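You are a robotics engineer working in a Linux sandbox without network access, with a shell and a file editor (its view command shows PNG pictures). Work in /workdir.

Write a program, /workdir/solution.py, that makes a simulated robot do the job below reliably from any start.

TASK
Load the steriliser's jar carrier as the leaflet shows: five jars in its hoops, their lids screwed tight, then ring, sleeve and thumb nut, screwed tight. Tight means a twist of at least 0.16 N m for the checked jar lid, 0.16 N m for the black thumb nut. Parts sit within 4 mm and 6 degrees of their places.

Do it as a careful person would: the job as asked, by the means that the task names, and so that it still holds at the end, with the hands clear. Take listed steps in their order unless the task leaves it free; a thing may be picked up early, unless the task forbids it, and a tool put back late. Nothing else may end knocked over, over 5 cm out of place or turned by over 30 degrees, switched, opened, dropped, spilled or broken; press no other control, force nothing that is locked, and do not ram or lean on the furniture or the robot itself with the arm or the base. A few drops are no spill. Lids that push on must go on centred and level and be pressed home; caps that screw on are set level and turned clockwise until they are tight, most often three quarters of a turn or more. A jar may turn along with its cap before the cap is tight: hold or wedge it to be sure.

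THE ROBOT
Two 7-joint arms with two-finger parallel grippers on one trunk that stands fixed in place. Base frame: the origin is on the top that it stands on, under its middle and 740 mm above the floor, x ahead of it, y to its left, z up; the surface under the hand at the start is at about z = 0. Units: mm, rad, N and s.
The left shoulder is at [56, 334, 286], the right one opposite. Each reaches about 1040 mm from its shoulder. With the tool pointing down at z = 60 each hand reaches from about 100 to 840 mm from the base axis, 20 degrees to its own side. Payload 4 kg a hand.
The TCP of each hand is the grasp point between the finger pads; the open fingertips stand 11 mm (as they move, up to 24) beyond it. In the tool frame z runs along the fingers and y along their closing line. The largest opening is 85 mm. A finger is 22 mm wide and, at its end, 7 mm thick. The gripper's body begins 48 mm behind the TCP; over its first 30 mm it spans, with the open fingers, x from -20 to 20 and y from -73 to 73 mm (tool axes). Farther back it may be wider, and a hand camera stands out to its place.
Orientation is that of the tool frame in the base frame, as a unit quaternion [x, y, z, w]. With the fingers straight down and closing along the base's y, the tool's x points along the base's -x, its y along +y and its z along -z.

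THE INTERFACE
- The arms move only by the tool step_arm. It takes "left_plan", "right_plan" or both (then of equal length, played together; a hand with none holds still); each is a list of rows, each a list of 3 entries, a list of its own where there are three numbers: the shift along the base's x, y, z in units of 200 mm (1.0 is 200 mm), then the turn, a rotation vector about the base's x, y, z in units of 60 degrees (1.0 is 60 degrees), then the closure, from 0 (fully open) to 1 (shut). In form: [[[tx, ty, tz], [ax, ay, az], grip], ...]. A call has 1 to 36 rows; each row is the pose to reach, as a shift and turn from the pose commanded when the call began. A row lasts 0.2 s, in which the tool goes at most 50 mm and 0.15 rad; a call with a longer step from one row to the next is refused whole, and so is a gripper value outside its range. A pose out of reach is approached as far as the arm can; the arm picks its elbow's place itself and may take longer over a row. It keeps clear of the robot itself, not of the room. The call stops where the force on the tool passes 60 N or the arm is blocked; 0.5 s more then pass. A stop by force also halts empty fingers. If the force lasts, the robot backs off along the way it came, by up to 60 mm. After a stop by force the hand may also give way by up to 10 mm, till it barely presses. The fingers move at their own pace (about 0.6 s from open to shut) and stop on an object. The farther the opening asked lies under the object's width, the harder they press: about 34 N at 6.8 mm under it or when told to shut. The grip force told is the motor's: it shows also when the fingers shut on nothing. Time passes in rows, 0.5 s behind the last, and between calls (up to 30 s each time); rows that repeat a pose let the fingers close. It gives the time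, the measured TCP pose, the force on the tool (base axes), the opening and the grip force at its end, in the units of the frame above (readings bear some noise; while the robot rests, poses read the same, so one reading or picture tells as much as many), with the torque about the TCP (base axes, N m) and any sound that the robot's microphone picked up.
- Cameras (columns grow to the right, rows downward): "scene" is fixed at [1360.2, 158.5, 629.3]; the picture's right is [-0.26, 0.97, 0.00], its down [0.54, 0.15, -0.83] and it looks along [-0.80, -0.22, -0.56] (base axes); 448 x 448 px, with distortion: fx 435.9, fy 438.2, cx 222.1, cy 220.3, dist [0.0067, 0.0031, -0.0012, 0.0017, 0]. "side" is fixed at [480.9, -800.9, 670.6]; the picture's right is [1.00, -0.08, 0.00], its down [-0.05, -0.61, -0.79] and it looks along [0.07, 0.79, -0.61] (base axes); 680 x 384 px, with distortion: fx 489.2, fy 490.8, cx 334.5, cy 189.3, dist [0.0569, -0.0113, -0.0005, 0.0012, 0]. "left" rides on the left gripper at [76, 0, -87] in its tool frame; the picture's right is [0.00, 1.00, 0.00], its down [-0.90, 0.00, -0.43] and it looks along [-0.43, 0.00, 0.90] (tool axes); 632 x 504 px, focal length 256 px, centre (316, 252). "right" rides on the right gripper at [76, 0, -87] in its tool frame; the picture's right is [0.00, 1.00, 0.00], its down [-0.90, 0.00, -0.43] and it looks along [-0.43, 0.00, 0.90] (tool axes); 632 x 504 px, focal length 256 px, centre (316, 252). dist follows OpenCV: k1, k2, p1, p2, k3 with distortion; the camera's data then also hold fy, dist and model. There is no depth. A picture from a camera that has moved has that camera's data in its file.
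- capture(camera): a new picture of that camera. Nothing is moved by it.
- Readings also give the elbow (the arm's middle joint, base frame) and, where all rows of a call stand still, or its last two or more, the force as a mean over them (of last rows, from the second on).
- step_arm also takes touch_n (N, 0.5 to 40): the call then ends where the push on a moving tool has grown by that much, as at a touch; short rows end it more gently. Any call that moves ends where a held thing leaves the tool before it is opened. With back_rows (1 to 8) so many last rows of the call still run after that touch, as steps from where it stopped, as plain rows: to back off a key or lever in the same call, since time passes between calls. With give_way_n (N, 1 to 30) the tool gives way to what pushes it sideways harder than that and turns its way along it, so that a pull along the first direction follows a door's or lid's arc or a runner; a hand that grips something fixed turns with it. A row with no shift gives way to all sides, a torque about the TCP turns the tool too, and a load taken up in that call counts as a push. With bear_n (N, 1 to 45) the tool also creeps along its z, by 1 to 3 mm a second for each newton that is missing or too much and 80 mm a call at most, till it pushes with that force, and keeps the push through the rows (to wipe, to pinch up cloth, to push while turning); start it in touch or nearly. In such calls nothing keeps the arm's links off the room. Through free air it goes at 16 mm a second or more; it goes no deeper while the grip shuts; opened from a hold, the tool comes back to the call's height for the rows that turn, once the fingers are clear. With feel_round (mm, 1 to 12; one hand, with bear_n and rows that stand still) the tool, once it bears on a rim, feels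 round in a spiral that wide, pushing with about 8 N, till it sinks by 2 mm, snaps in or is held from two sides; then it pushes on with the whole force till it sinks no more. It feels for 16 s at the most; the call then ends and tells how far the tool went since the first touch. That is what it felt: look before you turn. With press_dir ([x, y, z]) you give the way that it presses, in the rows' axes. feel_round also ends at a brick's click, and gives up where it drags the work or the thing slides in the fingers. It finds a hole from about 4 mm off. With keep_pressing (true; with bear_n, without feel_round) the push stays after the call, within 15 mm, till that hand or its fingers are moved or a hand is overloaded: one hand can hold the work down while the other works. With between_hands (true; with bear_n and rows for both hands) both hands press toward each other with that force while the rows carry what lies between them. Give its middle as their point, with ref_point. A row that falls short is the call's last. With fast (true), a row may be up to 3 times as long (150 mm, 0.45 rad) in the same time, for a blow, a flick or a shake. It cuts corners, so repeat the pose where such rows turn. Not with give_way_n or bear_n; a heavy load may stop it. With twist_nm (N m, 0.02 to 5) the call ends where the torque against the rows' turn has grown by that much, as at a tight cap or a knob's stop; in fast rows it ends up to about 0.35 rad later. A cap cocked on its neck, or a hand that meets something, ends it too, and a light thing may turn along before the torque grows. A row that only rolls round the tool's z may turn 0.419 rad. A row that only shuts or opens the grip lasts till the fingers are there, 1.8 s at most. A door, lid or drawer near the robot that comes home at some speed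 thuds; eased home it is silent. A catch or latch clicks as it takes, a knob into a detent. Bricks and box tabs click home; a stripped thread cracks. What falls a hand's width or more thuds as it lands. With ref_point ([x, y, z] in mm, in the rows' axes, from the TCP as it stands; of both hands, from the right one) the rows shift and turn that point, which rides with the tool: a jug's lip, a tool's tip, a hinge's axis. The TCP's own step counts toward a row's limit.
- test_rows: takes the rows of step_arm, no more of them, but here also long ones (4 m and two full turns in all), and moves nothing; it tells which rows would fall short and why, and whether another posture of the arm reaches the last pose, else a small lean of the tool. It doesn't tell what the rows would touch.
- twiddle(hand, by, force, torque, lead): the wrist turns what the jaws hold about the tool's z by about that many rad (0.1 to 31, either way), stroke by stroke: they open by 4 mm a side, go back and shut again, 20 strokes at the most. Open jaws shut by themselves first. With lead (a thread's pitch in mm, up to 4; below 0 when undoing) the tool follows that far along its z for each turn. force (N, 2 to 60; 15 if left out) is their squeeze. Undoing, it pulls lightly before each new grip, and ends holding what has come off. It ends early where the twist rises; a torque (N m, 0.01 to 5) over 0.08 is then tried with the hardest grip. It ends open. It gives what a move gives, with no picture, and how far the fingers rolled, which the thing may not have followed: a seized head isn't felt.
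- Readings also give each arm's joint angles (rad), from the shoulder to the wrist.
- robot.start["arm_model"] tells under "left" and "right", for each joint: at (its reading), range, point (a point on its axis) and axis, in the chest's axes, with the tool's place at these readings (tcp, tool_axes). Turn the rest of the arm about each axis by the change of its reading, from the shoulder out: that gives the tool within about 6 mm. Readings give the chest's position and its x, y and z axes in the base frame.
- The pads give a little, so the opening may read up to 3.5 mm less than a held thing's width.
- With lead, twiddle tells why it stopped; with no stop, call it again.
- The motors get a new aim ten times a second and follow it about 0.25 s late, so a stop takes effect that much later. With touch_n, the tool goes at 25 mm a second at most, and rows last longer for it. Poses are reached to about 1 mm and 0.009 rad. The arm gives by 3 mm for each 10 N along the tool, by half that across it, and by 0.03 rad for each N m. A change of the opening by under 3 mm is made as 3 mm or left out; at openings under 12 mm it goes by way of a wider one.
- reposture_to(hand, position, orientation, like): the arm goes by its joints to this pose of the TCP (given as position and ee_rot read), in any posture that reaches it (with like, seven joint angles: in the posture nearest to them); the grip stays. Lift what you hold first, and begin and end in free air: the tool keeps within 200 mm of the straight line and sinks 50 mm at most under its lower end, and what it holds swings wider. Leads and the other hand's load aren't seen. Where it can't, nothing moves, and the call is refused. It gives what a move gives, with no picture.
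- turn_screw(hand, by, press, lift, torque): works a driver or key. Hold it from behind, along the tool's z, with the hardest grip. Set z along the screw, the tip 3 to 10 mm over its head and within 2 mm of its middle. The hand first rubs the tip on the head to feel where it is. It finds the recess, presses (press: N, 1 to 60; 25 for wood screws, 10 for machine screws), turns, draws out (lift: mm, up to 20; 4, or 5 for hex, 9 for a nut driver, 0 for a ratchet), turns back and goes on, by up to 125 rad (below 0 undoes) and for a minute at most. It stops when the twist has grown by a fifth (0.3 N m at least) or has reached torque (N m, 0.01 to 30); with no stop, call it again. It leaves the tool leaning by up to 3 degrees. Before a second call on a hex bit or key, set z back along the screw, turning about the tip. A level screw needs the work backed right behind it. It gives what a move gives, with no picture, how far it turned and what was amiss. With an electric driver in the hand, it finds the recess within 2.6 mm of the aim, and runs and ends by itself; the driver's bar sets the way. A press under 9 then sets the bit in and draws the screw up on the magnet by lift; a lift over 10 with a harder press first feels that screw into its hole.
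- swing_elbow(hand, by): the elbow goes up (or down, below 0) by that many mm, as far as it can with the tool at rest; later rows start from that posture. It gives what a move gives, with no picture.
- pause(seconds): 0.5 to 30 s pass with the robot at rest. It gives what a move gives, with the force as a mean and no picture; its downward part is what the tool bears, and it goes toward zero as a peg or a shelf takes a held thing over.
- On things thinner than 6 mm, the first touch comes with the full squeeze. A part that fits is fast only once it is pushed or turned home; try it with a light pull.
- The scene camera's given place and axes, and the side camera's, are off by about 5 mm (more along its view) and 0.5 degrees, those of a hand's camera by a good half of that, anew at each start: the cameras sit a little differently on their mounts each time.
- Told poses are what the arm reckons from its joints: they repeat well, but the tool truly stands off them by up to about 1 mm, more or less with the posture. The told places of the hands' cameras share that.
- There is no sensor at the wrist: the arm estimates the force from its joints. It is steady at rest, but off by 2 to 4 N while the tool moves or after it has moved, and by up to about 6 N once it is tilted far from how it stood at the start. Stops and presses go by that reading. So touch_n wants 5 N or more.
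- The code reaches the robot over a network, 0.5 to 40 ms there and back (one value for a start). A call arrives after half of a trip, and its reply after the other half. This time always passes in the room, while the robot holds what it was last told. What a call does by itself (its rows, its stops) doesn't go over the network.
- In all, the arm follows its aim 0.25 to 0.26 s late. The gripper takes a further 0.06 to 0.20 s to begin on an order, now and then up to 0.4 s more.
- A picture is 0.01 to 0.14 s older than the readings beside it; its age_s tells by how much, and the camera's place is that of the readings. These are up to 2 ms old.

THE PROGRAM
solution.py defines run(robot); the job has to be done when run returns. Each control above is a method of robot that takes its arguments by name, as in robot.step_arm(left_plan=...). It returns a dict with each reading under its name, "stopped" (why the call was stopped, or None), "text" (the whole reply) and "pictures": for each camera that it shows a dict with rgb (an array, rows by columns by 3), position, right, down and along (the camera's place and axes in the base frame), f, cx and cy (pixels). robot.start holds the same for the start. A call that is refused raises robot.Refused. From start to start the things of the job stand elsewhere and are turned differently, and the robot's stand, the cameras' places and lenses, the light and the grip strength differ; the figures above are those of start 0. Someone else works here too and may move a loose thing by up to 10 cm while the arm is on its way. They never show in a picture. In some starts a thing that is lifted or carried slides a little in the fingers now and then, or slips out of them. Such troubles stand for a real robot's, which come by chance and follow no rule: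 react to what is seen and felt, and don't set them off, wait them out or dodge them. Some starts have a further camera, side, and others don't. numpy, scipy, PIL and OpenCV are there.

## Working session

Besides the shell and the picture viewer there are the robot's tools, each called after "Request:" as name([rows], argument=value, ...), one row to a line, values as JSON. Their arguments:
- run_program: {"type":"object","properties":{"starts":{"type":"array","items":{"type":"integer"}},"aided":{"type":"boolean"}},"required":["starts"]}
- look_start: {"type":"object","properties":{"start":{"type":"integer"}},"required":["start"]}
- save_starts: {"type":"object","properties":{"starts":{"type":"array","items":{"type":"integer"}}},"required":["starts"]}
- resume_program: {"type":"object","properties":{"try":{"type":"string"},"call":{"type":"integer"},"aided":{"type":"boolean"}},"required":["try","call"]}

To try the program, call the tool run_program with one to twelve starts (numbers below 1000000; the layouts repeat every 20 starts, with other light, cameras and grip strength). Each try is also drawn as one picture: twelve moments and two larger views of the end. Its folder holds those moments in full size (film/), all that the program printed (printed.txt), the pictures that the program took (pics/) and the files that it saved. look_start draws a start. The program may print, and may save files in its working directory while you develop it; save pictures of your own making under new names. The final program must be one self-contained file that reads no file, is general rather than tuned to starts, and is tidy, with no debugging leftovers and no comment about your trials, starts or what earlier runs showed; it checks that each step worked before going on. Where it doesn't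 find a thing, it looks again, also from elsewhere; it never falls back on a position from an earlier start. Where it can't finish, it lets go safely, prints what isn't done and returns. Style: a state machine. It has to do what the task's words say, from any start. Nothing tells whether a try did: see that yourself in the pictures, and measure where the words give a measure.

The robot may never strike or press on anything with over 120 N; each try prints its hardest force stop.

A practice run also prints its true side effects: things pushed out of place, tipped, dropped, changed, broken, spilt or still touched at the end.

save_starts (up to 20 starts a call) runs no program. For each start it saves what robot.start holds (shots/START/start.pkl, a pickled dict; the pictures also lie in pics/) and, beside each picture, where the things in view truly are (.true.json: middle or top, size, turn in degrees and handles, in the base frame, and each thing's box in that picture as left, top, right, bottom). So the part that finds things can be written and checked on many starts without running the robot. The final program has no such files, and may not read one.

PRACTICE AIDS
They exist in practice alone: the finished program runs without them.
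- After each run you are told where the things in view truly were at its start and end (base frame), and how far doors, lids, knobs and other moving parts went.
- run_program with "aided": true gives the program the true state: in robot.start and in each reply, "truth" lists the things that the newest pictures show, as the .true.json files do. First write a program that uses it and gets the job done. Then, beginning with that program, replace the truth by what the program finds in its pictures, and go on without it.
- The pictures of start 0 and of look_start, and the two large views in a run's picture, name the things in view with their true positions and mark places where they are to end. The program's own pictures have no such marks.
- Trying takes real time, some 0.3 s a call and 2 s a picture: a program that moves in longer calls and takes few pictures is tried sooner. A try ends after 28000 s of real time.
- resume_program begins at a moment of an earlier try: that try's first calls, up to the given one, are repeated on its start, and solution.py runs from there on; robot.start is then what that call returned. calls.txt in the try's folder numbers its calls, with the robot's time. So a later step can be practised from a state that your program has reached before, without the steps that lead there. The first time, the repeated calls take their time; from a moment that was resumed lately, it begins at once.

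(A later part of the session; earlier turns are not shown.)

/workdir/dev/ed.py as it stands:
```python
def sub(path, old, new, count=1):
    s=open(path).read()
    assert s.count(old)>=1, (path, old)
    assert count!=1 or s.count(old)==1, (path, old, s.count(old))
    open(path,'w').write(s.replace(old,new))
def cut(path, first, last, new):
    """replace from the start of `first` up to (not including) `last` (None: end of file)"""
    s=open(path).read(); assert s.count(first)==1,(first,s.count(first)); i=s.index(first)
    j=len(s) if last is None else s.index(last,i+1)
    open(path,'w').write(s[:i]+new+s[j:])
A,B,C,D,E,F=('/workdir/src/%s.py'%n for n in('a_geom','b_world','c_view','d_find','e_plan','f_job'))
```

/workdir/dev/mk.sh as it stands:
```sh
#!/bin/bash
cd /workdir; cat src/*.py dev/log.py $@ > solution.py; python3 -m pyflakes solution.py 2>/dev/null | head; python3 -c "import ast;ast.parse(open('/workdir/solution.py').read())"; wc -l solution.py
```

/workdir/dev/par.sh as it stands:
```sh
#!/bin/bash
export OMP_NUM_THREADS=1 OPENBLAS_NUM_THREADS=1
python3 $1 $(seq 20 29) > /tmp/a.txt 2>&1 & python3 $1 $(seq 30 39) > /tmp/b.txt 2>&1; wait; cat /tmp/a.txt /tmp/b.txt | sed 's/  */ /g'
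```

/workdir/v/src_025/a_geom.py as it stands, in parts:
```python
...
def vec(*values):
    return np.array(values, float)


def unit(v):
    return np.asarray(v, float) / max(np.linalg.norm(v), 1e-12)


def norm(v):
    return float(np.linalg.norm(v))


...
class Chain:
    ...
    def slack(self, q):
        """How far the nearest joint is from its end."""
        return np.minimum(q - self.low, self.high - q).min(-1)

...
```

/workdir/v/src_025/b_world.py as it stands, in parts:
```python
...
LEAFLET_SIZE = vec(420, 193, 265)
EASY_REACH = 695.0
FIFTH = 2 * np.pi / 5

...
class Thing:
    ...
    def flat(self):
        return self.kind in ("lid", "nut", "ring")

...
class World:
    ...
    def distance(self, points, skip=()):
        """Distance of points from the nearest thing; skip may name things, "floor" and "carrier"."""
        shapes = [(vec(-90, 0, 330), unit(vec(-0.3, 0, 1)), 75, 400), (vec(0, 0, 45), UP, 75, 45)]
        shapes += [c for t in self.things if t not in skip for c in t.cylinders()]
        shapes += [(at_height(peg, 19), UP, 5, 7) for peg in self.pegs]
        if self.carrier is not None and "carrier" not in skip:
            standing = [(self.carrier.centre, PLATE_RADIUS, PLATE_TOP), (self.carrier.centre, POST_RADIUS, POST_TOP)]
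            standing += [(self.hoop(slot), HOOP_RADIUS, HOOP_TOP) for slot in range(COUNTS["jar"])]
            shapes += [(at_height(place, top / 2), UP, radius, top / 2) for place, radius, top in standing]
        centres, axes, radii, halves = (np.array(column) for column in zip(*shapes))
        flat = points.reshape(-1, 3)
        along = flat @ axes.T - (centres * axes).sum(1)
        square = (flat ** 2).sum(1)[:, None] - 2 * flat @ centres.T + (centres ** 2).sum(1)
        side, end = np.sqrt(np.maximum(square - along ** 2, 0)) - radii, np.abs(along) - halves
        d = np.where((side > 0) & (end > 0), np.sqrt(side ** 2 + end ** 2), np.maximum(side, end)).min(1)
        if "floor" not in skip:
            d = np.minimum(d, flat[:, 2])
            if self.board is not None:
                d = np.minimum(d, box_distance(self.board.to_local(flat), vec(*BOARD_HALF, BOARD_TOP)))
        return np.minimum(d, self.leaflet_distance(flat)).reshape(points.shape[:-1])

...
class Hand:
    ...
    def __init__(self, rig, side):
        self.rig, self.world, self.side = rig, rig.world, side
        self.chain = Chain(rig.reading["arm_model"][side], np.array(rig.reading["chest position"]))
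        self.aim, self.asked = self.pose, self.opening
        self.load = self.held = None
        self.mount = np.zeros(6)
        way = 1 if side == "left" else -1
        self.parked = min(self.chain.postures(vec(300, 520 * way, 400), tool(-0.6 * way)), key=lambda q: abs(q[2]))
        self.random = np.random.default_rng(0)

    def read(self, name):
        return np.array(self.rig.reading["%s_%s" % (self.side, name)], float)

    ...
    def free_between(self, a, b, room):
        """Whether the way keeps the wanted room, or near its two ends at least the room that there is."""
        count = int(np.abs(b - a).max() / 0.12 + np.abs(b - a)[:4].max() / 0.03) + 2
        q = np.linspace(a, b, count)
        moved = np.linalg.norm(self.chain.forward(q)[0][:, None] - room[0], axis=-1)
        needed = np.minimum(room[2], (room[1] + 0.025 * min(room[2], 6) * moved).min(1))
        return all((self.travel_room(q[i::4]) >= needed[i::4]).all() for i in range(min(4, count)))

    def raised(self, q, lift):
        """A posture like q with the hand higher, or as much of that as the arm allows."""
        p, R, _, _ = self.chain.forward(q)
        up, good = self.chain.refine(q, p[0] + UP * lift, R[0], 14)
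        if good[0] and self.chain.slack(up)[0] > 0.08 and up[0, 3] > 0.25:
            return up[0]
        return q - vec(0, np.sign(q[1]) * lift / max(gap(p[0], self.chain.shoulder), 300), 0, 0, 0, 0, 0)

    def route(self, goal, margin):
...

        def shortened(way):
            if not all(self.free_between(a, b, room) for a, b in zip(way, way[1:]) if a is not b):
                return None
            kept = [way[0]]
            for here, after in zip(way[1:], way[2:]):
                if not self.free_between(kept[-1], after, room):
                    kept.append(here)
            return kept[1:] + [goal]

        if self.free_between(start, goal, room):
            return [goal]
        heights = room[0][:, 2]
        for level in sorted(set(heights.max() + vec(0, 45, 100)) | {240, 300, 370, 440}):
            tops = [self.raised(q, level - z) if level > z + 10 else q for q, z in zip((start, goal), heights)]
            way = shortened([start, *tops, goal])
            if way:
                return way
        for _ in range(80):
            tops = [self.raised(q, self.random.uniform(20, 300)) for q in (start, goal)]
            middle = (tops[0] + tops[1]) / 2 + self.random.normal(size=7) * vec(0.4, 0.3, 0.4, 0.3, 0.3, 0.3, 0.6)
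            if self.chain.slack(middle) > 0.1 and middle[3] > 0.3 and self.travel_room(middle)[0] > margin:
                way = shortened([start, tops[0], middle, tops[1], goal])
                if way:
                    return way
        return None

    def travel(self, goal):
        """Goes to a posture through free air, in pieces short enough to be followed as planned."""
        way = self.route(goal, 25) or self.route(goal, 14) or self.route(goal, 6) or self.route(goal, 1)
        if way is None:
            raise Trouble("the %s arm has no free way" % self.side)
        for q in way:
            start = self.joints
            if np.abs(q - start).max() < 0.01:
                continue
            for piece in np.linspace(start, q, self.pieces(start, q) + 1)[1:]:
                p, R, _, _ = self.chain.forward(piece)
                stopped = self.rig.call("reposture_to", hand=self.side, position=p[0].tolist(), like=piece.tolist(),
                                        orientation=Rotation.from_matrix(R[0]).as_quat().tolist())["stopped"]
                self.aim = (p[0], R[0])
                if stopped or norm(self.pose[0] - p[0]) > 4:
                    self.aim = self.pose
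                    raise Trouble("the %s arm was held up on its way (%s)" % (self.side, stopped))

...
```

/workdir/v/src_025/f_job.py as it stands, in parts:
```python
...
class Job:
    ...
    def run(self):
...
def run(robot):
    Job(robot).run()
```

```bash
cd /workdir && python3 - <<'EOF'
exec(open('/workdir/dev/ed.py').read())
cut(B,'''        for _ in range(80):
            tops = [self.raised(q, self.random''','''    def travel(self, goal):''','''        way = self.explored(start, goal, room)
        return way and shortened(way)

    def explored(self, start, goal, room):
        """A way found by growing short free steps at random from both ends until they can be joined, or None."""
        trees = [[[q]] + [[q, up] for up in (self.raised(q, lift) for lift in (40, 120, 240))
                          if self.free_between(q, up, room)] for q in (start, goal)]
        for k in range(400):
            own, other = trees[k % 2], trees[1 - k % 2]
            aim = (start + goal) / 2 + self.random.normal(size=7) * vec(0.9, 0.6, 0.9, 0.6, 0.8, 0.7, 1)
            way = min(own, key=lambda way: norm(way[-1] - aim))
            q = way[-1] + 0.5 * unit(aim - way[-1])
            if self.chain.slack(q) > 0.1 and q[3] > 0.3 and self.free_between(way[-1], q, room):
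                own.append(way + [q])
                rest = min(other, key=lambda way: norm(way[-1] - q))
                if self.free_between(q, rest[-1], room):
                    return (own[-1] + rest[::-1])[::-1 if k % 2 else 1]
        return None

''')
sub(B,'''        def shortened(way):
            if not all(self.free_between(a, b, room) for a, b in zip(way, way[1:]) if a is not b):
                return None
            kept''','''        def shortened(way):
            kept''')
sub(B,'''            way = shortened([start, *tops, goal])
            if way:
                return way
''','''            way = [start, *tops, goal]
            if all(a is b or self.free_between(a, b, room) for a, b in zip(way, way[1:])):
                return shortened(way)
''')
sub(B,'''        if "floor" not in skip:
            d = np.minimum(d, flat[:, 2])
''','''        d = np.minimum(d, np.maximum(TABLE_SIDE - np.abs(flat[:, 1]), flat[:, 2] - SHELF_TOP))
        if "floor" not in skip:
            d = np.minimum(d, flat[:, 2])
''')
sub(B,'''EASY_REACH = 695.0
''','''EASY_REACH, TABLE_SIDE, SHELF_TOP = 695.0, 625.0, 385.0
''')
sub(B,'''vec(300, 520 * way, 400)''','''vec(300, 500 * way, 410)''')
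EOF
grep -n "shelf\|side" -i notes.txt 2>/dev/null | head; python3 - <<'EOF'
import json,glob,collections
seen=collections.OrderedDict()
for s in range(20):
    for f in glob.glob('/workdir/shots/%d/pics/*.true.json'%s):
        J=json.load(open(f))
        L=J if isinstance(J,list) else J.get('things',J)
        for t in L:
            n=t['name']
            if n in ('small rillettes jar','checked jar lid','clamping ring','wooden sleeve','black thumb nut','jar carrier','leaflet','jar board'): continue
            seen[(s,n)]=t
for (s,n),t in seen.items(): print(s,n,{k:v for k,v in t.items() if k not in('name','box')})
EOF
```

```text
(no output)
```

```bash
cd /workdir && ls shots/0 shots/0/pics; cat dev/truth.py; python3 - <<'EOF'
import json,glob,collections
seen={}
for f in glob.glob('/workdir/**/rec.json',recursive=True)[:0]: pass
import subprocess
print(subprocess.run("grep -rhoi 'cheese dish[^;]\{0,200\}' /workdir/tries/*/*/printed.txt /workdir/*/*/*.txt 2>/dev/null | head -5; ls /workdir",shell=True,capture_output=True,text=True).stdout)
EOF
```

```text
shots/0:
pics
start.pkl

shots/0/pics:
000_left.json
000_left.png
000_left.true.json
000_right.json
000_right.png
000_right.true.json
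000_scene.json
000_scene.png
000_scene.true.json
000_side.json
000_side.png
000_side.true.json
import json,glob,numpy as np
KN={'small rillettes jar':'jar','checked jar lid':'lid','clamping ring':'ring','wooden sleeve':'sleeve','black thumb nut':'nut','jar carrier':'carrier','leaflet':'leaflet','jar board':'board'}
def truth(s):
    out=[]
    for f in sorted(glob.glob('/workdir/shots/%d/pics/*.true.json'%s)):
        for t in json.load(open(f))['things']:
            k=KN.get(t['name'],t['name'])
            if not any(o['k']==k and o['centre']==t['centre'] for o in out): t['k']=k; out.append(t)
    return out
dev
pics
runs
shots
solution.py
src
start0
v
<stdin>:5: SyntaxWarning: invalid escape sequence '\{'
```

```bash
cd /workdir && ls runs | tail -8; ls runs/024* ; python3 - <<'EOF'
import json,glob,collections
seen={}
import os
for f in glob.glob('/workdir/runs/*/**/*.true.json',recursive=True)[:3000]:
    for t in json.load(open(f))['things']:
        if t['name'] in ('small rillettes jar','checked jar lid','clamping ring','wooden sleeve','black thumb nut','jar carrier','leaflet','jar board'): continue
        seen[(t['name'],round(t['centre'][0]/20),round(t['centre'][1]/20))]=t
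for t in seen.values(): print({k:v for k,v in t.items() if k!='box'})
EOF
grep -rl "cheese" runs --include=*.txt --include=*.json --include=*.pkl | head
```

```text
023_start36
023_start37
023_start39
024_start2
024_start4
024_start5
025_start2
025_start4
runs/024_start2:
calls.txt
film
film.png
log.txt
pics
printed.txt
rec.json
solution.py
state_1011.pkl
state_1015.pkl
state_116.pkl
state_1178.pkl
state_1182.pkl
state_1353.pkl
state_1357.pkl
state_136.pkl
state_1497.pkl
state_1503.pkl
state_1524.pkl
state_1543.pkl
state_1565.pkl
state_31.pkl
state_311.pkl
state_315.pkl
state_36.pkl
state_370.pkl
state_548.pkl
state_552.pkl
state_56.pkl
state_719.pkl
state_723.pkl
state_76.pkl
state_764.pkl
state_861.pkl
state_96.pkl
state_960.pkl
state_973.pkl

runs/024_start4:
calls.txt
film
film.png
log.txt
pics
printed.txt
rec.json
solution.py
state_115.pkl
state_129.pkl
state_149.pkl
state_214.pkl
state_263.pkl
state_31.pkl
state_318.pkl
state_324.pkl
state_36.pkl
state_386.pkl
state_401.pkl
state_407.pkl
state_456.pkl
state_461.pkl
state_481.pkl
state_494.pkl
state_514.pkl
state_543.pkl
state_56.pkl
state_570.pkl
state_584.pkl
state_590.pkl
state_615.pkl
state_75.pkl
state_95.pkl

runs/024_start5:
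calls.txt
film
film.png
log.txt
pics
printed.txt
rec.json
solution.py
state_108.pkl
state_129.pkl
state_149.pkl
state_162.pkl
state_182.pkl
state_247.pkl
state_303.pkl
state_365.pkl
state_477.pkl
state_505.pkl
state_519.pkl
state_533.pkl
state_545.pkl
state_557.pkl
state_569.pkl
state_574.pkl
state_62.pkl
state_628.pkl
state_633.pkl
state_654.pkl
state_668.pkl
state_67.pkl
state_689.pkl
state_703.pkl
state_727.pkl
state_87.pkl
runs/021_start21/rec.json
runs/022_start23/rec.json
runs/023_start39/rec.json
runs/023_start31/rec.json
runs/023_start36/rec.json
runs/022_start24/rec.json
runs/022_start27/rec.json
runs/022_start20/rec.json
runs/023_start37/rec.json
runs/022_start28/rec.json
```

```bash
cd /workdir && time dev/par.sh dev/mock.py
```

```text
0 sim 926 cpu 26 tr 18 
1 sim 918 cpu 32 tr 18 
2 sim 803 cpu 22 tr 13 
3 sim 842 cpu 23 tr 17 
4 sim 884 cpu 25 tr 17 
5 sim 889 cpu 24 tr 17 
6 sim 889 cpu 44 tr 15 
7 sim 889 cpu 25 tr 16 
8 sim 940 cpu 25 tr 19 
9 sim 873 cpu 31 tr 18 
10 sim 934 cpu 26 tr 19 
11 sim 902 cpu 29 tr 17 
12 sim 849 cpu 28 tr 14 
13 sim 816 cpu 19 tr 14 
14 sim 920 cpu 25 tr 17 
15 sim 851 cpu 19 tr 15 
16 sim 929 cpu 28 tr 18 
17 sim 900 cpu 22 tr 19 
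18 sim 972 cpu 28 tr 21 
19 sim 901 cpu 25 tr 17 
real	4m38.192s
user	8m39.301s
sys	0m4.750s
```

```bash
cd /workdir && dev/mk.sh
```

```text
2238 solution.py
```

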